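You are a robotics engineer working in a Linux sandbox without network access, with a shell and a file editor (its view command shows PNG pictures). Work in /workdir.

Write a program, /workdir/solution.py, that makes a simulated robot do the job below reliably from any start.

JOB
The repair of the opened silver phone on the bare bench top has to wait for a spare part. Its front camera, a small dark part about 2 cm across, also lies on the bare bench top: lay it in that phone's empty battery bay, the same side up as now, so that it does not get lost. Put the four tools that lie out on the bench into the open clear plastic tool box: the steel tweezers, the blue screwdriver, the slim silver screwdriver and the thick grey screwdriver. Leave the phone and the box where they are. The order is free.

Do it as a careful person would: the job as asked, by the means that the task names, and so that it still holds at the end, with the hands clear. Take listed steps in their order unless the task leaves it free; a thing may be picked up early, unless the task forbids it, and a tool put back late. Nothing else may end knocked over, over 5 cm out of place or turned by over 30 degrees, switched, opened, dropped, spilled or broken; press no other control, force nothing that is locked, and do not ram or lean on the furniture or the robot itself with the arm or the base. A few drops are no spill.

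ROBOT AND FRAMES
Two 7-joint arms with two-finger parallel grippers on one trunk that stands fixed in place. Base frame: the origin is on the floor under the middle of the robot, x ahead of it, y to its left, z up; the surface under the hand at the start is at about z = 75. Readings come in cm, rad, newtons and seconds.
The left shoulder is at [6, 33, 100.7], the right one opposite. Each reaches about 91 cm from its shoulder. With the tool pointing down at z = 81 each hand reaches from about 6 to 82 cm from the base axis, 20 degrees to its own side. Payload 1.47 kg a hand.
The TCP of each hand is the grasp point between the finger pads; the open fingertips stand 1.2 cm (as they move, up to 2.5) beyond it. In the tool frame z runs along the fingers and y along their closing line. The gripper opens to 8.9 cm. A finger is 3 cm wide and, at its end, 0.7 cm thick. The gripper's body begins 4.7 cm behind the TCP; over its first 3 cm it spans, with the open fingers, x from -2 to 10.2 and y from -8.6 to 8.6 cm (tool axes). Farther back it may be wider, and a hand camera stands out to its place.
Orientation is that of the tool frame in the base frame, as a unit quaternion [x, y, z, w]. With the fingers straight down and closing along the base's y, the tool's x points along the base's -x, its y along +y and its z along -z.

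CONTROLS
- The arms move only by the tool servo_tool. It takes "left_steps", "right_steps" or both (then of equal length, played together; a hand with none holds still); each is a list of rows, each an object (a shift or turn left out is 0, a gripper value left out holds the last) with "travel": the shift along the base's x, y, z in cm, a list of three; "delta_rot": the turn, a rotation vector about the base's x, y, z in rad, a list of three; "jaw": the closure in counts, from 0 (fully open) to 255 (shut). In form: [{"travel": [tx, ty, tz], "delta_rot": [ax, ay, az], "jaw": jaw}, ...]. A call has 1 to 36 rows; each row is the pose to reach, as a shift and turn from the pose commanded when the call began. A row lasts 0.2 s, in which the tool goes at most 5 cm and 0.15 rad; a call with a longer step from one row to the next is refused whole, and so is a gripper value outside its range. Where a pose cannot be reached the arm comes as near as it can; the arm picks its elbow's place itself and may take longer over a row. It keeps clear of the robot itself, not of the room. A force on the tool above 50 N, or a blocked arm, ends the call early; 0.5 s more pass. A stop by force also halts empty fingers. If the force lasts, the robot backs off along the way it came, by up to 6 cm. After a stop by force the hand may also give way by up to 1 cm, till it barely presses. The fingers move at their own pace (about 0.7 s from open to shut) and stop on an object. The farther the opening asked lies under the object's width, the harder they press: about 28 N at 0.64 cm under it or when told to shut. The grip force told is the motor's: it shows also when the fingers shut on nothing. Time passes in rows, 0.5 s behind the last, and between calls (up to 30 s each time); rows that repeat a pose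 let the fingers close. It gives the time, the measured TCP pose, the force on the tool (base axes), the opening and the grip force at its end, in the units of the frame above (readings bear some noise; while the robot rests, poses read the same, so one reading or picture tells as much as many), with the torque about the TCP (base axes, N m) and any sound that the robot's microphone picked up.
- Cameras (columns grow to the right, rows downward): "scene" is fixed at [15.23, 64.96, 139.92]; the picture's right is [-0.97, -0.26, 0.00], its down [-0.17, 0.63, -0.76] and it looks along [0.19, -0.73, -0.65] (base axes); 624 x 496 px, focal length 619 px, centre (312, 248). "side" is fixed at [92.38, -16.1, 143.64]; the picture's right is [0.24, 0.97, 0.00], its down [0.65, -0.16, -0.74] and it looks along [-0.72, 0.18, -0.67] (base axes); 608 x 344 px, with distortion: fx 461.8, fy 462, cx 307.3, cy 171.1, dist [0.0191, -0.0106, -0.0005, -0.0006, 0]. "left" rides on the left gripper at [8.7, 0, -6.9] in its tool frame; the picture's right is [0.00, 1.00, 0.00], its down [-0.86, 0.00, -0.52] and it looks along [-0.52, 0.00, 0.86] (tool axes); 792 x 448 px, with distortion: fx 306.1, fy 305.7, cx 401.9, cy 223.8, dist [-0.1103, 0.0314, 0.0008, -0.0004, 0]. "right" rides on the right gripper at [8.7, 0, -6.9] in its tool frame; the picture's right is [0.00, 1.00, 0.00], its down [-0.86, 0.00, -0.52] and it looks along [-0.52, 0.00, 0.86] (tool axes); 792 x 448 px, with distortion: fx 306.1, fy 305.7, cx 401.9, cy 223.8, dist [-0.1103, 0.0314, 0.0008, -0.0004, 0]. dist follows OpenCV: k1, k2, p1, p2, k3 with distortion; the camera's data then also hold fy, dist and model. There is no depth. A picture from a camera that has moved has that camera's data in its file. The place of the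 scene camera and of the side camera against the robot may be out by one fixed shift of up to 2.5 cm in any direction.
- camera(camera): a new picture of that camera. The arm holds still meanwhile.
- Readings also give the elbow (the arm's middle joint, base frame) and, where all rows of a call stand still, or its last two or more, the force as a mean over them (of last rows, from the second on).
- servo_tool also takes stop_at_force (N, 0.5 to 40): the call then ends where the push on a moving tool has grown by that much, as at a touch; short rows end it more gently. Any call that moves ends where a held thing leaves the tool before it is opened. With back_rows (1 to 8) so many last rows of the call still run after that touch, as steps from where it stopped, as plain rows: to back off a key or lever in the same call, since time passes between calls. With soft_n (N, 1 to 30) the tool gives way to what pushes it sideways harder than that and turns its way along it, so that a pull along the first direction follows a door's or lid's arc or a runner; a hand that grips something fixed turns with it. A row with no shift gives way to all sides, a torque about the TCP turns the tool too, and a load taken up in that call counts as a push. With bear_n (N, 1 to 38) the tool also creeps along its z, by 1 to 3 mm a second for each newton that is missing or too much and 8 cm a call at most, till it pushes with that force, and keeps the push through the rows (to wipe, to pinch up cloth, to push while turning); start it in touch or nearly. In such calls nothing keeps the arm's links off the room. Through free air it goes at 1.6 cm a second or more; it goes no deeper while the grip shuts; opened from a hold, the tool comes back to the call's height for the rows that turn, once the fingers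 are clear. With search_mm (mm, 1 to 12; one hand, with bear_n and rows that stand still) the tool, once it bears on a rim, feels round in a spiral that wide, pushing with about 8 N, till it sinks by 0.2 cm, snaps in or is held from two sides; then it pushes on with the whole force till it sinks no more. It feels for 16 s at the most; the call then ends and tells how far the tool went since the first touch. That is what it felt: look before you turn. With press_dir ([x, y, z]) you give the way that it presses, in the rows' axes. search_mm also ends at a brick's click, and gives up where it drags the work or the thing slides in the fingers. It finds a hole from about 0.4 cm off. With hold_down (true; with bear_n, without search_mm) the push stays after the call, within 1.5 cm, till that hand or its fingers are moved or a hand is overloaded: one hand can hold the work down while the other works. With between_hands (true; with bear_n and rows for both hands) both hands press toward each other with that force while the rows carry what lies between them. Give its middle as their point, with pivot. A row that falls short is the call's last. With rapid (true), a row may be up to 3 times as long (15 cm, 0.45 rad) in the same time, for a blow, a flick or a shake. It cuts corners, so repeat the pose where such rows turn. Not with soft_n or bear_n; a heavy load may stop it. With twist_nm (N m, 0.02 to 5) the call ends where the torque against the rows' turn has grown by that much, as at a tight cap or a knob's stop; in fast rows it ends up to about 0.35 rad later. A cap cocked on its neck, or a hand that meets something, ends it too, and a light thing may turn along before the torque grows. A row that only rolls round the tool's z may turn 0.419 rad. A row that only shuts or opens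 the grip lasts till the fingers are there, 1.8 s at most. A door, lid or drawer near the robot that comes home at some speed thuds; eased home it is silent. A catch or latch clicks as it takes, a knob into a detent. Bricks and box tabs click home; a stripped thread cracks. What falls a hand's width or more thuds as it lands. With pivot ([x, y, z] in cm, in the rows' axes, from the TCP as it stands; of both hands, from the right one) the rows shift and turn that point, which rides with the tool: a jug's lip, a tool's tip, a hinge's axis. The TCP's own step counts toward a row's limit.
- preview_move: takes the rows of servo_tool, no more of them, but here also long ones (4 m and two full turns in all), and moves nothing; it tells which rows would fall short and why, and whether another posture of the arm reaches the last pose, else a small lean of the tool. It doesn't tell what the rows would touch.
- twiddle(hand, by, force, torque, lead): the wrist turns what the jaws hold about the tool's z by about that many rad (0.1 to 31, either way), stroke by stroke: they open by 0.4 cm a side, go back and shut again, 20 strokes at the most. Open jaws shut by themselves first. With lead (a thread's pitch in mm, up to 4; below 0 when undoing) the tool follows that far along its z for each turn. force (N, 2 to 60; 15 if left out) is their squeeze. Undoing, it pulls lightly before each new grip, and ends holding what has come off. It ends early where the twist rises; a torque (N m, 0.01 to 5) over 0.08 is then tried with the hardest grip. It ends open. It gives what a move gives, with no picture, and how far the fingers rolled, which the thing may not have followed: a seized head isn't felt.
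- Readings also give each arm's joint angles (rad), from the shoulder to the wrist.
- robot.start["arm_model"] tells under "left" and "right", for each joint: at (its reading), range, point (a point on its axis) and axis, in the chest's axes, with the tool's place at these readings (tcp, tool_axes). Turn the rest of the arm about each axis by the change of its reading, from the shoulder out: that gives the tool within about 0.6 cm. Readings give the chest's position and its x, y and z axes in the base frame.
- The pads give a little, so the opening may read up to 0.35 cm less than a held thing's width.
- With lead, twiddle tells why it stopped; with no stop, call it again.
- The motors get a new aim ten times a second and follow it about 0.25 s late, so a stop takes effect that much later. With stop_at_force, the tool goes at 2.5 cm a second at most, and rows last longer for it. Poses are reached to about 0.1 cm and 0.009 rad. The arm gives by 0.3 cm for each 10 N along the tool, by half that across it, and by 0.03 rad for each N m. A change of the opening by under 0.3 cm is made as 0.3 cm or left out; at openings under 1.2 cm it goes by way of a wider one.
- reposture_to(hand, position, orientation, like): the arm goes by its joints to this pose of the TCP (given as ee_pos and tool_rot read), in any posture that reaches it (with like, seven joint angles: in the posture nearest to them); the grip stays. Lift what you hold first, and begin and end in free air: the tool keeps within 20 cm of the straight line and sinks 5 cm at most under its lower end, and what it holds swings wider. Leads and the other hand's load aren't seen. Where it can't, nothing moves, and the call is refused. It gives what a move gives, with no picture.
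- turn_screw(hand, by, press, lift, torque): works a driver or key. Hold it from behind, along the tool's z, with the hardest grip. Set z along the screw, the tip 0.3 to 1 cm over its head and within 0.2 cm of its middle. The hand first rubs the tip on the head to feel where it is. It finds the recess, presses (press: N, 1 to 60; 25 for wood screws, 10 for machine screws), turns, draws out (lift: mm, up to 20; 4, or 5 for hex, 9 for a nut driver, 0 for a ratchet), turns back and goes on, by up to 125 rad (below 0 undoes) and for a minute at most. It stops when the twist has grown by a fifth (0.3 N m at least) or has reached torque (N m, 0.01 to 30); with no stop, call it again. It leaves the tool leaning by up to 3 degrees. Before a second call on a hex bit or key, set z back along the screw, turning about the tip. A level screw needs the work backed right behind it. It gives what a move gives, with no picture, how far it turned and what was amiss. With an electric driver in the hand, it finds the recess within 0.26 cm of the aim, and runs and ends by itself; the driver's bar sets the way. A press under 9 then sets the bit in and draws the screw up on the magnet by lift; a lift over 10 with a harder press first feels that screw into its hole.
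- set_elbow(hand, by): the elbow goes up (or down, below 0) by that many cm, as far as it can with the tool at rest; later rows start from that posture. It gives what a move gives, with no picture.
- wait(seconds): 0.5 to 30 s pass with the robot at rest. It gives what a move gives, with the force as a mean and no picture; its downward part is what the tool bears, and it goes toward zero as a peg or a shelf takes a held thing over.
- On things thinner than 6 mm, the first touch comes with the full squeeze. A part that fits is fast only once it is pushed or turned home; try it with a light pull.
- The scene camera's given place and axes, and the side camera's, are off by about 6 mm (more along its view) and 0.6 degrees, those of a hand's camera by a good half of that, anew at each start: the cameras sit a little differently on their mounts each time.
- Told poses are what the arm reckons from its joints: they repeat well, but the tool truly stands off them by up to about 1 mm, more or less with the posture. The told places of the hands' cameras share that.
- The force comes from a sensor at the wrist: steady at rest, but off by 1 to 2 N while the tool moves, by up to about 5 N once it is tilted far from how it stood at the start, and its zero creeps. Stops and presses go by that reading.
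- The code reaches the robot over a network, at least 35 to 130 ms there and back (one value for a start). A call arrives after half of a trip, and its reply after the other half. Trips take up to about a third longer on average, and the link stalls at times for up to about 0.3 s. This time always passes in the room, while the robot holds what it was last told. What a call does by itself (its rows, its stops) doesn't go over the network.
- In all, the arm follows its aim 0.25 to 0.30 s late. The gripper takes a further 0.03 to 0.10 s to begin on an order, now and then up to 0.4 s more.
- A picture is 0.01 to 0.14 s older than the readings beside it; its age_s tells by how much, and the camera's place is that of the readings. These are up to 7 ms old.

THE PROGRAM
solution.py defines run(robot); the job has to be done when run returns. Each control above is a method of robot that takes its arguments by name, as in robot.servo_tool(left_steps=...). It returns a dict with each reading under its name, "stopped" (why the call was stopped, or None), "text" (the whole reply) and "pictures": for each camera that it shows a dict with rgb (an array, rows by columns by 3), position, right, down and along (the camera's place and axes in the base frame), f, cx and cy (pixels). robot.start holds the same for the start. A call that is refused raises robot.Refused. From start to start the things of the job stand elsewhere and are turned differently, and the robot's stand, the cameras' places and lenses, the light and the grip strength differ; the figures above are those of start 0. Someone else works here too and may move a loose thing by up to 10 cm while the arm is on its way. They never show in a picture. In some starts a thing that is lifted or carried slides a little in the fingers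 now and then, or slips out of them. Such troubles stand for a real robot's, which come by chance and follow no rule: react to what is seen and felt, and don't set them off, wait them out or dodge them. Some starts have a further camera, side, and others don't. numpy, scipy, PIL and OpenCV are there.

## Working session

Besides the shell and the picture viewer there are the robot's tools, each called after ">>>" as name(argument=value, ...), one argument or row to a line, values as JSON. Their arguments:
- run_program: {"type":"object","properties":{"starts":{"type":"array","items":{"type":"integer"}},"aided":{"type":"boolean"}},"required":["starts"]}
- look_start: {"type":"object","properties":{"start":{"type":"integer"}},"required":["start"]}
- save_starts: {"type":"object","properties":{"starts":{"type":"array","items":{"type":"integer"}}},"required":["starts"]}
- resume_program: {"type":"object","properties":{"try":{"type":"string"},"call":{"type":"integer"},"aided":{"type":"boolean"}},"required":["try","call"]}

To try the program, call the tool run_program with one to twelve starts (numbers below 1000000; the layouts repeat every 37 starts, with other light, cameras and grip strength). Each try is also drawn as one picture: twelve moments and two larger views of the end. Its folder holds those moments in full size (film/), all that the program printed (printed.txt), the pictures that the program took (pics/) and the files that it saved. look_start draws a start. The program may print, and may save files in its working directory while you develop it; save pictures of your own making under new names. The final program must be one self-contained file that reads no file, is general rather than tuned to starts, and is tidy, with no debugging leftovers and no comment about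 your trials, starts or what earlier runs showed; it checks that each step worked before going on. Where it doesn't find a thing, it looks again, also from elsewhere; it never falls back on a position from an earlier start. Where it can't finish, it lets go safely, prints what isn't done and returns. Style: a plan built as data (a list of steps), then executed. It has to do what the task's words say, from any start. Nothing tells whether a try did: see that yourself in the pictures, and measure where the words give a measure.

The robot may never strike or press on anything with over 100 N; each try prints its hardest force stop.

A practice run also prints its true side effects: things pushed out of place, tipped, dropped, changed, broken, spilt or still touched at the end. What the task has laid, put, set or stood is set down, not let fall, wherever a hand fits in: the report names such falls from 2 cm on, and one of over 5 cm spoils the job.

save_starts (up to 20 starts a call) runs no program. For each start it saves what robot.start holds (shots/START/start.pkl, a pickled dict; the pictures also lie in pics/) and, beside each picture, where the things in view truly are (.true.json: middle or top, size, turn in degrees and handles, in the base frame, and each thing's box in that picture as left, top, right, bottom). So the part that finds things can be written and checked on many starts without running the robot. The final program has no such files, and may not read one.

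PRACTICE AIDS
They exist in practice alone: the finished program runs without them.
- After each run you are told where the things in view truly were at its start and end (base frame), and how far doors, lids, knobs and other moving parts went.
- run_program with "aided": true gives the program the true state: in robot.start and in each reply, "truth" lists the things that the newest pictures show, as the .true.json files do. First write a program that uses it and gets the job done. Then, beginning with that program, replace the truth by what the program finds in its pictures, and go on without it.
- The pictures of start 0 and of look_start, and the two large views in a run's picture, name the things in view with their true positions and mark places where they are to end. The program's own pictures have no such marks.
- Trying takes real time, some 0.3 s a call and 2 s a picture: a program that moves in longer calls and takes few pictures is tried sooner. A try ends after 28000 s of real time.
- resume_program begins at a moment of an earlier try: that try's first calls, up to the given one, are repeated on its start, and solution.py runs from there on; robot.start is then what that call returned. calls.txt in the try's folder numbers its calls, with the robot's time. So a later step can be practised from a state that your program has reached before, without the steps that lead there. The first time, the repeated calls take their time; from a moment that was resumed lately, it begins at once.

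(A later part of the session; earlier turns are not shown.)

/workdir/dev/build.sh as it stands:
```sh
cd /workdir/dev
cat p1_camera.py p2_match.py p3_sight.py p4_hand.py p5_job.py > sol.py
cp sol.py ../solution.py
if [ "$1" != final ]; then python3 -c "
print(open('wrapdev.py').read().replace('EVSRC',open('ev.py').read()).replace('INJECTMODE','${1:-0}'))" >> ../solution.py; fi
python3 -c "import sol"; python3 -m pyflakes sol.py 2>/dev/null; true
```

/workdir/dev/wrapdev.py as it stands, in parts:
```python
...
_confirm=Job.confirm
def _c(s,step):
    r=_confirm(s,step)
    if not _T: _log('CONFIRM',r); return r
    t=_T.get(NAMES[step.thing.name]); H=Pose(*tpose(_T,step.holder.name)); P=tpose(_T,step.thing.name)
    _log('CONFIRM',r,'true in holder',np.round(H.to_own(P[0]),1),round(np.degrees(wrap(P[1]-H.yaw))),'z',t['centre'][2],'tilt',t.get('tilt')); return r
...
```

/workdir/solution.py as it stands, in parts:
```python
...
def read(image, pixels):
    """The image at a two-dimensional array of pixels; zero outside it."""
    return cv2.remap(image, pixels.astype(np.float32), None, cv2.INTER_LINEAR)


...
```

```bash
cd /workdir && cat dev/p3_sight.py dev/p4_hand.py
```

```text
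# ---------------------------------------------------------------- reading the views

def layers_at(view, pose, places, height):
    layers, seen = view.sample_level(pose.to_base(places)[None], pose.lift + height)
    return {layer: values[seen > 0] for layer, values in layers.items()}


def stands_free(thing, view, pose):
    """Whether the match lies on a plain surface, and not amid clutter or on the mat."""
    around = layers_at(view, pose, border(thing.outlines, 0.9), thing.drawing.height)
    if len(around[BUSY]) < 20:
        return False
    plain = np.mean((around[BUSY] < 0.4) & (around[LIGHT] > np.percentile(around[LIGHT], 80) - 0.45))
    return plain > (0.8 if thing is FRONT_CAMERA else 0.55) and np.mean(around[BLUE] > 0.2) < 0.2


def best_explanation(tool, view, pose):
    """Whether the match has this tool's colour, and no other tool fits it better."""
    body = layers_at(view, pose, np.linspace((-3, 0), (3, 0), 20), tool.drawing.height)
    around = layers_at(view, pose, border(tool.outlines, 0.9), tool.drawing.height)
    if len(body[BLUE]) < 10 or (np.median(body[BLUE]) > 0.2) != tool.blue:
        return False
    if tool.blue:
        return True
    if np.median(body[LIGHT]) < np.median(around[LIGHT]) - 0.5:
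        return False
    in_line = [Pose(pose.to_base((shift, 0)), pose.yaw + turn, pose.lift)
               for shift, turn in product(np.arange(-6, 6.1, 0.3), (0, np.pi))]
    return all(other.drawing.best_of(view, in_line).score < pose.score
               for other in TOOLS if other is not tool and not other.blue)


def lid_height(box, xy):
    """The height of the sloping lid at this place; 0 beside it."""
    along, across = box.to_own(xy)
    return 2.7 - 0.14 * across if abs(along) < 9 and 5.1 < across < 15.2 else 0.0


def find(thing, view, centre, reach, box=None):
    """Where the thing lies in this view, or None. Tools inside the box are passed over."""
    for pose in thing.drawing.search(view, centre, reach, 3 + int(reach / 5)):
        if thing in TOOLS and box:
            if box.encloses(pose.xy, TRAY + 0.8):
                continue
            if lid_height(box, pose.xy):
                pose = thing.drawing.search(view, pose.xy, 1.5, 1, lid_height(box, pose.xy))[0]
        if (pose.score > thing.least_score and thing.drawing.compare_at(view, pose)[1] > 0.6
                and (thing is BOX or stands_free(thing, view, pose))
                and (thing not in TOOLS or best_explanation(thing, view, pose))):
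            return pose
    return None


def has_moved(holder, view, pose):
    """Whether the holder is gone from this pose, judged from a close and partial view."""
    here, best = holder.drawing.refine(view, pose), holder.drawing.search(view, pose.xy, 11, 3)[0]
    if best.score > here.score + 0.1:
        here = best
    return here.score < 0.3 or not here.near(pose, 1.5, 0.12)


def slide_in_hand(tool, view, turn, expected):
    """How far toward its tip a held tool's origin sits from the fingers. The turn is the
    tool's heading less the hand's yaw."""
    ahead, up = -np.cos(turn) * view.tool_axes[:, 0], -view.tool_axes[:, 2]
    pivot = view.tool_place - (tip_reach(tool.width) - tool.drawing.height) * up

    def merit(seat):
        slide, pitch = seat
        axis = np.cos(pitch) * ahead + np.sin(pitch) * up
        score, _ = tool.drawing.compare(view, lambda places, _: (
            pivot + (places[:, :1] + slide) * axis + places[:, 1:] * np.cross(up, ahead)))
        return score - 0.7 * pitch ** 2 - 0.02 * (slide - expected) ** 2

    return max(product(expected + np.arange(-2.4, 2.5, 0.2), np.arange(-0.3, 0.31, 0.06)), key=merit)[0]


@dataclass
class Inspection:
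    """A view of the phone or the box from straight above it, and its pose in that view."""
    view: View
    pose: Pose


def new_patches(before, after, half_size, height):
    """The connected patches of places, in the holder's frame, where something new shows.
    Only fine detail is compared, as shadows come and go."""
    cell, near = 0.08, np.ones((3, 3), np.uint8)
    places = np.dstack(np.meshgrid(*(np.arange(-half, half, cell) for half in half_size)))

    def sheet(view, pose):
        layers, seen = view.sample_level(pose.to_base(places), height)
        detail = layers[LIGHT] - cv2.GaussianBlur(layers[LIGHT], (0, 0), 0.4 / cell)
        return np.dstack([detail, layers[GREY], layers[BLUE]]), cv2.erode(seen, near, iterations=12) > 0

    now, new = sheet(after.view, after.pose)
    for pose in (before.pose, after.pose):  # the holder may have been nudged, but not the bench
        then, seen = sheet(before.view, pose)
        beyond = np.maximum(now - cv2.dilate(then, near), cv2.erode(then, near) - now)
        new &= seen & (beyond.max(2) > 0.09)
    count, labels = cv2.connectedComponents(cv2.dilate(np.uint8(new), near, iterations=4))
    patches = [places[new & (labels == label)] for label in range(1, count)]
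    return sorted((patch for patch in patches if len(patch) * cell ** 2 > 0.5), key=len, reverse=True)


def outcome_at_box(tool, before, after):
    """Whether something has come into the tray, and the tool's pose if it lies across the rim."""
    box, arrived = after.pose, False
    for patch in new_patches(before, after, TRAY + 12, RIM):
        outside = (np.abs(patch) - TRAY).max(1)
        arrived |= np.sum(outside < 0) > 100
        jutting = patch[(outside > 0.9) & (outside < 2.0)]
        if outside.min() > 0.2 or len(jutting) < 20:
            continue

        def share_new(pose):
            axis = box.to_own(pose.to_base(np.linspace((-4.5, 0), (4.5, 0), 19)))
            return np.mean(cdist(axis, patch).min(1) < 0.3)

        crossing = box.to_base(np.median(jutting, axis=0))
        through = [Pose(crossing - along * unit(yaw), yaw, RIM - 0.5)
                   for along, yaw in product(range(-6, 7), np.arange(0, 2 * np.pi, 0.07))]
        likely = [pose for pose in through if share_new(pose) > 0.8]
        if likely and (pose := tool.drawing.best_of(after.view, likely)).score > 0.35:
            return False, pose
    return bool(arrived), None


def outcome_at_phone(part, before, after):
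    """Whether the part lies face up in the bay, and its pose if it is elsewhere on the phone."""
    phone_pose = after.pose
    for patch in new_patches(before, after, (9, 6), 0.5):
        if gap([patch.mean(0)], PHONE.outlines) < 1.5:
            pose = part.drawing.search(after.view, phone_pose.to_base(patch.mean(0)), 1.0, 3, 0.2)[0]
            if pose.score > 0.7 and phone_pose.encloses(pose.to_base(part.outlines[0]), BAY + 0.15):
                return True, None
            if pose.score > 0.4:
                return False, pose
    return False, None

# ---------------------------------------------------------------- moving a hand

OPEN = 8.88
TIPS = 2.5
HOVER = 6.0
SHOULDER = {"left": np.array([6.0, 33.0]), "right": np.array([6.0, -33.0])}


class Setback(Exception):
    """A step did not work out; it may be tried afresh."""


@dataclass
class Stance:
    """A hand's place, the height of its nearly shut fingertips over the bench, and its turn.
    The camera stands behind the hand as seen along the yaw; a lean tips its view downward."""
    xy: np.ndarray
    height: float
    yaw: float
    lean: float = 0.0

    def numbers(self):
        return np.r_[self.xy, BENCH + TIPS + self.height, self.yaw, self.lean]


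def orientation(yaw, lean):
    return Rotation.from_euler("yz", [np.pi + lean, yaw])


def jaw_counts(opening):
    return int(np.clip(round(255 * (1 - opening / OPEN)), 0, 255))


class Hand:
    def __init__(self, robot, side):
        self.robot, self.side = robot, side
        self.readings = robot.start
        self.yaw = self.lean = 0.0
        self.finger_pictures, self.mount = [], np.zeros(6)
        self.picked_at = None
        self.note(robot.start, 0.0)

    def note(self, reply, expected_yaw):
        """Takes in a reply; the yaw is kept unwrapped, as the wrist is wound."""
        self.readings = reply
        axes = Rotation.from_quat(self.reading("tool_rot")).as_matrix()
        self.yaw = expected_yaw + wrap(np.arctan2(-axes[0, 1], axes[1, 1]) - expected_yaw)
        self.lean = np.arcsin(axes[2, 0])
        return reply["stopped"]

    def reading(self, name):
        return self.readings[f"{self.side}_{name}"]

    @property
    def xy(self):
        return np.array(self.reading("ee_pos")[:2])

    @property
    def height(self):
        return self.reading("ee_pos")[2] - BENCH - TIPS

    @property
    def width(self):
        return self.reading("width")

    @property
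    def holding(self):
        return self.width > 0.3 and self.reading("grasp_force") > 4

    def easy_yaw(self, xy):
        """The yaw at which the last joint is in the middle of its range at this place."""
        dx, dy = xy - SHOULDER[self.side]
        return np.arctan2(dy, dx) + (3.0 if self.side == "left" else -3.0)

    def strain(self, turn, *poses):
        """How far the wrist is wound at most, with a thing held at this turn in these poses."""
        return max(abs(wrap(pose.yaw - turn - self.easy_yaw(pose.xy))) for pose in poses)

    def stance(self, xy, height, yaw, lean=0.0):
        easy = self.easy_yaw(np.asarray(xy))
        return Stance(np.asarray(xy, float), height, easy + wrap(yaw - easy), lean)

    def here(self, height):
        return Stance(self.xy, height, self.yaw, self.lean)

    def path(self, stances, pace):
        """Evenly spaced poses from here through the stances."""
        poses = [self.here(self.height).numbers()]
        for stance in stances:
            change = stance.numbers() - poses[-1]
            steps = max(np.linalg.norm(change[:3]) / pace, np.linalg.norm(change[3:]) / 0.13, 1)
            poses.extend(np.linspace(poses[-1], stance.numbers(), int(np.ceil(steps)) + 1)[1:])
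        return poses[1:]

    def rows(self, poses):
        place = np.array(self.reading("ee_pos"))
        back = Rotation.from_quat(self.reading("tool_rot")).inv()
        return [{"travel": (pose[:3] - place).tolist(),
                 "delta_rot": (orientation(*pose[3:]) * back).as_rotvec().tolist()} for pose in poses]

    def servo(self, rows, expected_yaw, **options):
        return self.note(self.robot.servo_tool(**{f"{self.side}_steps": rows}, **options), expected_yaw)

    def follow(self, stances, pace, opening=None, **options):
        """Goes through the stances; tells why it stopped early, if it did."""
        poses = self.path(stances, pace)
        for first in range(0, len(poses), 36):
            part = poses[first:first + 36]
            rows = self.rows(part)
            if opening is not None:
                rows[0]["jaw"] = jaw_counts(opening)
            stopped = self.servo(rows, (self.yaw + part[-1][3]) / 2, **options)
            if stopped:
                return stopped
        return None

    def go(self, *stances, pace=3.0, opening=None):
        stopped = self.follow(stances, pace, opening)
        goal = stances[-1]
        if stopped:
            raise Setback(f"{self.side} hand: {stopped}")
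        if (np.linalg.norm(np.r_[self.xy - goal.xy, self.height - goal.height]) > 0.6
                or abs(self.yaw - goal.yaw) > 0.06):
            raise Setback(f"the {self.side} hand fell short of its aim")

    def carry(self, *stances, pace=1.2):
        self.go(*stances, pace=pace)
        if not self.holding:
            raise Setback(f"the {self.side} hand lost its hold")

    def touch_down(self, aim, slow_from, lowest):
        """Sinks at the aim until something is touched, or down to the lowest height."""
        if self.height > slow_from + 0.3:
            if self.follow([replace(aim, height=slow_from)], 0.35, stop_at_force=4):
                return
        self.follow([replace(aim, height=lowest)], 0.1, stop_at_force=3)

    def shift_up(self, distance):
        self.servo([{"travel": [0, 0, distance]}], self.yaw)

    def set_jaws(self, *openings):
        self.servo([{"jaw": jaw_counts(opening)} for opening in openings], self.yaw)

    def close_on(self, width):
        """Closes by small steps, as fingers that shut at speed ride up over a low thing."""
        self.set_jaws(*np.arange(self.width - 0.4, max(width - 0.4, 0.8), -0.38), 0)
        if self.reading("grasp_force") < 12:
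            self.set_jaws(0)
        self.picked_at = self.here(self.height)

    def let_go(self):
        """Takes its weight off what it touches, so as not to drag that, then opens and rises."""
        self.shift_up(0.12)
        self.set_jaws(self.width + 0.65)
        self.follow([self.here(HOVER)], 1.0)

    def view_of(self, picture):
        if self.width > OPEN - 0.15 and len(self.finger_pictures) < 4:
            self.finger_pictures.append(picture)
            self.mount = fit_mount(self.finger_pictures)
        return View(picture, self.mount, self.width)

    def look(self):
        return self.view_of(self.robot.camera(camera=self.side)["pictures"][self.side])
```

```bash
cd /workdir && cat dev/p5_job.py
```

```text
# ---------------------------------------------------------------- the job

@dataclass
class Step:
    """Lay the thing into the holder, at this place and heading in the holder's own frame."""
    thing: Thing
    holder: Thing
    hand: str
    place: tuple
    heading: float = np.pi


# The tools go side by side, their heavy ends on the rubber block and away from the cotton wad.
PLAN = [
    Step(FRONT_CAMERA, PHONE, "left", (-1.6, 0.0)),
    Step(TWEEZERS, BOX, "right", (0.8, 1.45)),
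    Step(BLUE_DRIVER, BOX, "right", (2.5, 2.7)),
    Step(SLIM_DRIVER, BOX, "right", (1.1, -2.6)),
    Step(THICK_DRIVER, BOX, "right", (1.8, -0.2)),
]

ATTEMPTS = 6
ARM_REACH = 66.0
WRIST_TURN = 2.7
AISLE_X = 25.0
PARKS = {"left": ((24, 46), 19, np.pi / 2), "right": ((42, -36), 21, -np.pi / 2, 0.45)}
LOOKOUTS = [PARKS["right"], ((42, 2), 22, -np.pi / 2, 0.5),
            ((36, -14), 14, -np.pi / 2, 0.3), ((52, -14), 14, -np.pi / 2, 0.3),
            ((52, 6), 13, -np.pi / 2, 0.5), ((35, 6), 13, -np.pi / 2, 0.5),
            ((40, -38), 14, -np.pi, 0.0)]
CARRY = {PHONE: 1.5, BOX: 4.1}
BALANCED = 1.6


@dataclass
class Grip:
    """The hand's pose, its place along the thing, the thing's width there, the opening on the
    way down and the room that this leaves round the fingers."""
    pose: Pose
    along: float
    width: float
    opening: float
    room: float
    merit: float


class Job:
    def __init__(self, robot):
        self.robot = robot
        self.hands = {side: Hand(robot, side) for side in SHOULDER}
        self.known = {}
        self.perched = set()
        self.ground = []
        self.misses = []
        self.overlooks = {}
        self.inspections = {}

    # -- getting about

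    def park(self, hand):
        """The left hand comes and goes by the free aisle before the bench, clear of the fan."""
        goal = hand.stance(*PARKS[hand.side])
        if np.linalg.norm(hand.xy - goal.xy) > 1:
            aisle = Stance(np.array([AISLE_X, hand.xy[1]]), goal.height, np.clip(hand.yaw, 0.3, np.pi))
            hand.go(*([aisle, goal] if hand.side == "left" else [goal]))

    def visit(self, hand, goal):
        """Takes the empty, open hand to the goal, with the other one out of the way."""
        self.park(self.hands["right" if hand.side == "left" else "left"])
        way = [goal]
        if hand.side == "left" and hand.xy[0] < AISLE_X + 1:
            way.insert(0, Stance(np.array([AISLE_X, goal.xy[1]]), hand.height, hand.yaw))
        hand.go(*way, opening=OPEN)
        if hand.width < OPEN - 0.15:
            hand.set_jaws(OPEN)

    # -- finding things

    def take_stock(self, view, things):
        centre = np.array([46.0, np.clip(view.place[1], -30, 12)])
        for thing in things:
            pose = find(thing, view, centre, 25, self.known.get(BOX))
            if pose and (thing not in self.known or pose.score > self.known[thing].score):
                self.known[thing] = pose
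                self.ground.append(pose.xy)

    def survey(self, things, lookouts):
        hand = self.hands["right"]
        for lookout in lookouts:
            self.visit(hand, hand.stance(*lookout))
            self.take_stock(hand.look(), things)

    def where(self, thing):
        """The thing's pose; if that is not known, it is sought from one lookout after another."""
        for lookouts in (LOOKOUTS[:2], LOOKOUTS[2:4], LOOKOUTS[4:]):
            if thing not in self.known:
                self.survey([thing], lookouts)
        if thing not in self.known:
            raise Setback(f"the {thing.name} could not be found")
        return self.known[thing]

    def track(self, thing, view):
        """Finds the thing again, near where it was last known to be."""
        last = self.known.pop(thing)
        for reach in (2, 13):
            pose = find(thing, view, last.xy, reach, self.known.get(BOX))
            if pose:
                self.known[thing] = pose
                return pose
        raise Setback(f"the {thing.name} could not be found again")

    def inspect(self, step):
        """Looks down on the holder, from the same stance for as long as it stays in place."""
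        hand, holder = self.hands[step.hand], step.holder
        pose = self.where(holder)
        if holder not in self.overlooks or not pose.near(self.overlooks[holder], 2.0):
            self.overlooks[holder] = pose
        middle = self.overlooks[holder].xy
        self.visit(hand, hand.stance(middle - (0, 5.8), 15.5, -np.pi / 2, 0.35) if holder is BOX
                   else hand.stance(middle - (1, 0), HOVER, np.pi / 2))
        view = hand.look()
        return Inspection(view, self.track(holder, view))

    def note_holder(self, step):
        """Keeps a view of the holder without the step's thing, to compare with afterwards."""
        if step.holder not in self.inspections:
            self.inspections[step.holder] = self.inspect(step)

    def obstacles(self, but):
        return [pose.to_base(outline) for thing, pose in self.known.items()
                if thing is not but for outline in thing.outlines]

    def free_spot(self, thing, pose, spots):
        """Of these spots, the one on the bench that gives the thing most room for the least way."""
        ground = cv2.convexHull(np.float32(self.ground))
        spots = [spot for spot in spots if gap([spot.xy], [ground]) < 0.5]
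        if not spots:
            raise Setback(f"there is no free spot for the {thing.name}")
        obstacles, outline = self.obstacles(thing), border(thing.outlines)[::3]
        return max(spots, key=lambda spot: min(gap(spot.to_base(outline), obstacles), 3.5)
                   - 0.03 * np.linalg.norm(spot.xy - pose.xy) - 0.1 * abs(spot.yaw - pose.yaw))

    # -- picking up

    def plan_grip(self, thing, pose, turn):
        """Where the fingers best come down beside the thing."""
        obstacles = [outline for outline in self.obstacles(thing)
                     if 0 < gap([pose.xy], [outline]) < 9 and thing not in self.perched]
        edge = np.concatenate([trace(outline) for outline in thing.outlines])
        widths = {0.0: thing.width} if thing is FRONT_CAMERA else {
            along: 2 * np.abs(edge[np.abs(edge[:, 0] - along) < 1.6, 1]).max()
            for along in np.arange(-5, 5.1, 0.5) if abs(along) < BALANCED or not pose.lift}
        grips = []
        for (along, width), left, right in product(widths.items(), *[(0.9, 0.5, 0.25)] * 2):
            middle = Pose(pose.to_base((along, 0)), pose.yaw - turn)
            hand = replace(middle, xy=middle.to_base((0, (left - right) / 2)))
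            opening = width + left + right
            finger = trace(rectangle(-1.5, 1.5, opening / 2, opening / 2 + 0.85))
            room = gap(hand.to_base(np.vstack([finger, -finger])), obstacles)
            merit = (min(room, 0.25) + 0.3 * min(room, 0.7) + 0.08 * (left + right - abs(along))
                     - 0.3 * sum(middle.near(miss, 1.2, 0.5) for miss in self.misses))
            grips.append(Grip(hand, along, width, opening, room, merit))
        return max(grips, key=lambda grip: grip.merit)

    def choose_turn(self, hand, thing, pose, goal):
        """The thing's heading less the hand's yaw that suits the wrist here and at the goal."""
        if thing is FRONT_CAMERA:
            return max(np.arange(4) * np.pi / 2, key=lambda turn: (
                self.plan_grip(thing, pose, turn).merit - 0.05 * wrap(pose.yaw - turn - np.pi / 2) ** 2))
        return min((0.0, np.pi), key=lambda turn: hand.strain(turn, pose, goal))

    def pick(self, hand, thing, goal):
        """Grips the thing where it lies; returns its turn and its slide in the hand."""
        pose = expected = self.known[thing]
        turn = self.choose_turn(hand, thing, pose, goal)
        self.visit(hand, hand.stance(pose.xy, HOVER, pose.yaw - turn))
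        in_the_open = thing not in self.perched
        if in_the_open:
            pose = self.track(thing, hand.look())
            if not pose.near(expected, 1.5, 0.2):
                raise Setback(f"the {thing.name} lay otherwise than expected")
        grip = self.plan_grip(thing, pose, turn)
        aim = Stance(grip.pose.xy, pose.lift + 2.8, hand.yaw + wrap(grip.pose.yaw - hand.yaw))
        hand.set_jaws(grip.opening)
        hand.go(aim, pace=1.2)
        if in_the_open and not thing.drawing.refine(hand.look(), pose).near(pose, 0.7, 0.15):
            raise Setback(f"the {thing.name} had moved")

        hand.touch_down(aim, pose.lift + 0.6, max(pose.lift - 1.4, -0.4))
        blocked = hand.height > pose.lift + (0.35 if in_the_open else 0.8)
        if blocked or pose.lift:
            hand.shift_up(0.1)
        self.misses.append(grip.pose)
        self.perched.discard(thing)
        del self.known[thing]
        if blocked and (thing is FRONT_CAMERA or grip.room > 0.7):
            raise Setback(f"the fingers met something beside the {thing.name}")
        hand.close_on(grip.width)
        if blocked or abs(grip.along) > BALANCED:
            self.draw_clear(hand, thing, pose)
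            raise Setback(f"the {thing.name} first had to be drawn into the open")
        if not hand.holding or abs(hand.width - grip.width) > 0.45:
            hand.let_go()
            raise Setback(f"the fingers did not close on the {thing.name}")
        self.misses.clear()
        return turn, -grip.along

    def draw_clear(self, hand, thing, pose):
        """Slides a thing that is gripped too poorly to be carried away from what hems it in."""
        spot = self.free_spot(thing, pose, [Pose(pose.xy + shift, pose.yaw)
                                            for shift in product(range(-4, 5), repeat=2)])
        lifted = hand.here(hand.height + 0.2)
        hand.follow([lifted, replace(lifted, xy=lifted.xy + spot.xy - pose.xy)], 0.4, stop_at_force=5)
        hand.let_go()
        self.known[thing] = spot

    # -- laying down

    def goal_of(self, step):
        holder = self.where(step.holder)
        return Pose(holder.to_base(step.place), holder.yaw + step.heading)

    def make_handy(self, step):
        """A tool that lies on the box, or that the step's hand cannot take to its goal in one
        go, is first laid on a free spot of the bench."""
        def handy(pose, margin):
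            return (np.linalg.norm(pose.xy - SHOULDER[step.hand]) < ARM_REACH - 3 * margin
                    and min(self.hands[step.hand].strain(turn, pose, goal)
                            for turn in (0, np.pi)) < WRIST_TURN - 0.3 * margin)

        tool, goal = step.thing, self.goal_of(step)
        pose = self.where(tool)
        if handy(pose, 0) and not pose.lift:
            return
        spots = [Pose(pose.xy + shift, pose.yaw + twist) for twist in (0, -0.8, 0.8, 1.57)
                 for shift in product(range(-20, 21, 2), range(-30, 31, 2))]
        spot = self.free_spot(tool, pose, [spot for spot in spots if handy(spot, 1)])
        far = np.linalg.norm(pose.xy - SHOULDER["right"]) > ARM_REACH
        hand = self.hands["left" if far else "right"]
        turn, slide = self.pick(hand, tool, spot)
        aim = hand.stance(spot.to_base((-slide, 0)), 3 + pose.lift, spot.yaw - turn)
        hand.carry(hand.here(aim.height), pace=0.4)
        hand.carry(aim)
        hand.touch_down(aim, 0.7, -0.4)
        hand.let_go()
        self.known[tool] = spot
        self.inspections.pop(step.holder)

    def lay(self, step):
        thing, holder, hand = step.thing, step.holder, self.hands[step.hand]
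        self.where(thing)
        self.note_holder(step)
        if thing in TOOLS:
            self.make_handy(step)
            self.note_holder(step)
        goal = self.goal_of(step)
        turn, slide = self.pick(hand, thing, goal)

        lifted = hand.here(CARRY[holder])
        hand.carry(lifted, pace=0.8)
        if thing in TOOLS:
            slide = slide_in_hand(thing, hand.look(), turn, slide)
            aim = hand.stance(goal.to_base((-slide, 0)), lifted.height, goal.yaw - turn)
        else:
            aim = hand.stance(goal.xy, lifted.height, np.pi / 2 + wrap(2 * goal.yaw) / 2)
        way = np.linspace(lifted.xy, aim.xy, 6)
        hand.carry(replace(lifted, xy=way[1]), replace(aim, xy=way[3]), aim)

        view = hand.look()
        if has_moved(holder, view, self.known[holder]):
            del self.inspections[holder], self.known[holder]
            raise Setback(f"the {holder.name} had moved")
        if thing in TOOLS:
            slide = min(slide, slide_in_hand(thing, view, turn, slide))
            self.lower_tool(hand, goal, slide)
        else:
            hand.touch_down(aim, 1.0, -0.3)
        hand.let_go()
        return True

    def lower_tool(self, hand, goal, slide):
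        """A touch at about the rim's height may be the tool's heavy end on the rim: the tool
        is then lowered once more, farther in."""
        for inward in (0.0, 1.0):
            aim = replace(hand.here(3.2), xy=goal.to_base((inward - slide, 0)))
            hand.carry(hand.here(max(hand.height, aim.height)), aim, pace=0.5)
            hand.touch_down(aim, 3.0, 0.6)
            if hand.height < RIM - 0.35:
                return

    def confirm(self, step, set_down):
        """Whether the thing now lies in its holder. Unless it was set down there, it must
        also be missing from the bench. If it is seen elsewhere, that is noted."""
        before, after = self.inspections[step.holder], self.inspect(step)
        outcome = outcome_at_box if step.holder is BOX else outcome_at_phone
        arrived, perch = outcome(step.thing, before, after)
        if perch:
            self.known[step.thing] = perch
            self.perched.add(step.thing)
        elif arrived and not set_down:
            self.survey([step.thing], LOOKOUTS[:4])
        if not arrived or step.thing in self.known:
            return False
        self.inspections[step.holder] = after
        return True

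    # -- seeing it through

    def recover(self):
        """Puts whatever is held back where it came from, and lifts both hands clear."""
        for hand in self.hands.values():
            if hand.holding:
                back = hand.picked_at
                hand.follow([replace(back, height=hand.height)], 1.2)
                hand.touch_down(back, back.height + 0.8, back.height - 0.3)
                hand.let_go()
            elif hand.height < HOVER - 0.2:
                hand.follow([hand.here(HOVER)], 1.0)

    def guarded(self, action, *arguments):
        """The action's result, or None after a setback."""
        try:
            return action(*arguments)
        except (Setback, self.robot.Refused) as setback:
            print(f"Setback: {setback}")
            self.recover()
            return None

    def attempt(self, step):
        for _ in range(ATTEMPTS):
            set_down = self.guarded(self.lay, step)
            out_of_sight = step.thing not in self.known and step.holder in self.inspections
            if out_of_sight and self.guarded(self.confirm, step, set_down):
                return True
        return False

    def do(self, plan):
        things = [step.thing for step in plan]
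        pictures = self.robot.start["pictures"]
        self.hands["right"].view_of(pictures["right"])
        self.take_stock(self.hands["left"].view_of(pictures["left"]), [PHONE, FRONT_CAMERA])
        self.guarded(self.survey, [BOX, PHONE] + things, LOOKOUTS[:2])
        undone = [step for step in plan if not self.attempt(step)]

        self.guarded(self.survey, things, LOOKOUTS[1::-1])
        undone = [step for step in plan if step in undone or step.thing in self.known]
        for step in undone:
            if not self.attempt(step):
                print(f"Not done: {step.thing.name} into the {step.holder.name}.")
        for hand in self.hands.values():
            self.guarded(self.park, hand)


def run(robot):
    Job(robot).do(PLAN)
```

```bash
cd /workdir && python3 - <<'E'
s=open('dev/wrapdev.py').read()
s=s.replace("def _c(s,step):\n    r=_confirm(s,step)","def _c(s,step,*a):\n    r=_confirm(s,step,*a)")
open('dev/wrapdev.py','w').write(s)
E
cat dev/ev2.py dev/show.sh; bash dev/build.sh; tail -5 solution.py
```

```text
import sys,re,glob
for d in sorted(glob.glob(f'/workdir/runs/{sys.argv[1]}_*'),key=lambda d:int(d.split('start')[-1])):
    L=open(d+'/dev.txt').read().splitlines(); out=[];cur='';last=None;mv=None
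    for i,l in enumerate(L):
        if l.startswith('LAY'): cur=l[4:9]; last=None
        if ' mv ' in l:
            mv=l; m=re.search(r'\[(.*?), (.*?), (.*?)\]',l); z=float(m[3])-77.5
            if 'left the' in l or 'held thing' in l: out.append(f'{cur} LOST@{i}')
        if l.startswith('      H'):
            v=[float(x) for x in l.split()[2::2]]
            if last and (abs(v[0]-last[0])>0.25 or abs(v[2]-last[2])>0.22 or abs(v[3]-last[3])>4): out.append(f'{cur} @{i} h={z:.1f} {last}->{v}')
            last=v
        if l.startswith('CONFIRM False'): out.append(f'@{i} C-'+l[29:])
        if l.startswith('END'): out.append(l[4:])
        if l.startswith('SETBACK'): out.append(f'@{i} '+l[8:45])
    print(d.split('/')[-1],' | '.join(out))
sed -n "$2p" /workdir/runs/$1/dev.txt | sed 's/ j \[[^]]*\]//; s/the force on the tool changed b/TOUCH/; s/^ *//' | cut -c1-140
        if _T:
            for st in PLAN:
                t=_T.get(NAMES[st.thing.name]); H=Pose(*tpose(_T,st.holder.name)); P=tpose(_T,st.thing.name)
                _log('END',st.thing.name[:5],*np.round(H.to_own(P[0]),1),round(np.degrees(wrap(P[1]-H.yaw))),'z',t['centre'][2],'t',t.get('tilt'))
```

>>> run_program(
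  starts=[16],
  aided=true,
)

```text
start 16: the program ran to its end; ended at 259 s after 120 calls; force stops 0; side effects: none; picture: runs/012_start16/film.png
truly, at the start (base frame, cm): front camera middle [35.9, 17.5, 75.2], turned -35.0 degrees; silver housing battery bay top [41.6, 28.9, 75.1], turned -90.0 degrees; curved tweezers middle [31.1, 6.3, 75.1], turned 152.0 degrees; clear tool box top [38.0, -30.9, 75.2], turned -33.0 degrees; five-point screwdriver middle [36.2, -5.0, 75.6], turned -90.0 degrees; cross screwdriver middle [36.8, 0.0, 75.7], turned -91.0 degrees; three-point screwdriver middle [36.8, -10.0, 75.8], turned -90.0 degrees; fan rotor middle [54.7, 35.9, 115.6], turned to -0.2 degrees (shut 0.0, open 360.0); tilting fan head middle [54.7, 38.9, 115.7], turned to -0.0 degrees (shut 0.0, open 30.0); fan dial middle [51.6, 43.1, 95.1], turned to 0.0 degrees (shut 0.0, open 120.0); three-point screwdriver swivel middle [31.3, -10.0, 75.9], turned to -0.0 degrees (shut 0.0, open 360.0); five-point screwdriver swivel middle [29.7, -5.0, 75.9], turned to 0.1 degrees (shut 0.0, open 360.0); tool box lid middle [43.6, -22.3, 76.2], turned to 188.0 degrees (shut 0.0, open 188.0); cotton wad middle [34.5, -26.3, 75.9]; cross screwdriver swivel middle [31.1, 0.1, 75.8], turned to 0.1 degrees (shut 0.0, open 360.0); logic board middle [42.9, 27.1, 75.3], turned -90.0 degrees
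truly, at the end (base frame, cm): front camera middle [40.3, 28.6, 75.3], turned -1.0 degrees; silver housing battery bay top [41.6, 28.9, 75.1], turned -90.0 degrees; curved tweezers middle [39.7, -29.6, 76.3], turned 147.0 degrees; clear tool box top [38.2, -30.7, 75.2], turned -32.0 degrees; five-point screwdriver middle [36.8, -33.0, 76.7], turned 56.0 degrees; cross screwdriver middle [40.7, -29.0, 76.8], turned 59.0 degrees; three-point screwdriver middle [39.0, -31.7, 77.0], turned 58.0 degrees; five-point screwdriver swivel middle [42.2, -36.5, 77.0], turned to 17.0 degrees (shut 0.0, open 360.0); three-point screwdriver swivel middle [43.7, -34.6, 76.9], turned to -0.7 degrees (shut 0.0, open 360.0); cross screwdriver swivel middle [45.6, -32.0, 76.9], turned to -35.9 degrees (shut 0.0, open 360.0); tweezer arm middle [40.3, -30.3, 76.7], turned to 3.2 degrees (shut 0.0, open 3.0); rubber press block middle [44.4, -34.1, 75.6], turned -32.0 degrees; tool box middle [38.1, -30.8, 76.2], turned -32.0 degrees; ring magnet middle [37.7, -29.2, 75.7], turned -33.0 degrees; brass-capped screwdriver middle [36.2, -32.1, 75.7], turned -130.0 degrees; flat screwdriver middle [34.4, -32.6, 75.9], turned -126.0 degrees
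truly, parts that move: fan rotor turns from 0 (shut) to 360 (open) degrees: -0.2 at the start, -0.2 to -0.2 on the way, -0.2 at the end; tilting fan head turns from 0 (shut) to 30 (open) degrees: -0 at the start, -0 to -0 on the way, -0 at the end; fan dial turns from 0 (shut) to 120 (open) degrees: 0 at the start, 0 to 0 on the way, 0 at the end; three-point screwdriver swivel turns from 0 (shut) to 360 (open) degrees: -0 at the start, -0.7 to 7.5 on the way, -0.7 at the end; five-point screwdriver swivel turns from 0 (shut) to 360 (open) degrees: 0.1 at the start, 0.1 to 17.4 on the way, 17 at the end; tool box lid turns from 0 (shut) to 188 (open) degrees: 188 at the start, 188 to 188 on the way, 188 at the end; cross screwdriver swivel turns from 0 (shut) to 360 (open) degrees: 0.1 at the start, -35.9 to 0.1 on the way, -35.9 at the end; brass-capped screwdriver swivel turns from 0 (shut) to 360 (open) degrees: -0.1 at the start, -0.4 to 0.5 on the way, -0.4 at the end
2 lines []
```

```bash
cd /workdir && python3 dev/ev2.py 012; grep -n "SETBACK\|CONFIRM\|CPU" runs/012_start16/dev.txt; tail -22 runs/012_start16/dev.txt | grep -v " mv "
```

```text
012_start16 @71 the tweezers had moved | @77 the tweezers lay otherwise than expec | front -1.6 0.1 -1 z 75.3 t 0 | tweez 0.7 1.5 179 z 76.3 t 2 | blue  2.8 2.8 -179 z 76.8 t 89 | slim  1.3 -2.7 178 z 76.7 t 87 | thick 2.1 -0.4 -180 z 77.0 t 91
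58:CONFIRM True true in holder [-1.6  0.1] -1 z 75.3 tilt 0
72:SETBACK the tweezers had moved
78:SETBACK the tweezers lay otherwise than expected
114:CONFIRM True true in holder [0.7 1.5] -180 z 76.3 tilt 2
154:CONFIRM True true in holder [2.9 2.4] 179 z 76.8 tilt 90
193:CONFIRM True true in holder [ 1.3 -2.6] -180 z 76.7 tilt 88
234:CONFIRM True true in holder [ 2.1 -0.4] -180 z 77.0 tilt 91
249:CPU 54.724197969
  outcome_at_box True None 
CONFIRM True true in holder [ 2.1 -0.4] -180 z 77.0 tilt 91
  pic 31 survey:thick grey screwdriver
  find front camera 25 None  TRUE (40.02,28.97,-1) l=0.0 s=0.00
  find tweezers 25 None  TRUE (39.56,-29.81,147) l=0.0 s=0.00
  find blue screwdriver 25 None  TRUE (42.11,-29.81,149) l=0.0 s=0.00
  find slim silver screwdriver 25 None  TRUE (37.90,-33.70,146) l=0.0 s=0.00
  find thick grey screwdriver 25 None  TRUE (39.75,-32.14,148) l=0.0 s=0.00
  pic 32 survey:thick grey screwdriver
  find front camera 25 None  TRUE (40.02,28.97,-1) l=0.0 s=0.00
  find tweezers 25 None  TRUE (39.56,-29.81,147) l=0.0 s=0.00
  find blue screwdriver 25 None  TRUE (42.11,-29.81,149) l=0.0 s=0.00
  find slim silver screwdriver 25 None  TRUE (37.90,-33.70,146) l=0.0 s=0.00
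  find thick grey screwdriver 25 None  TRUE (39.75,-32.14,148) l=0.0 s=0.00
CPU 54.724197969
END front -1.6 0.1 -1 z 75.3 t 0
END tweez 0.7 1.5 179 z 76.3 t 2
END blue  2.8 2.8 -179 z 76.8 t 89
END slim  1.3 -2.7 178 z 76.7 t 87
END thick 2.1 -0.4 -180 z 77.0 t 91
```

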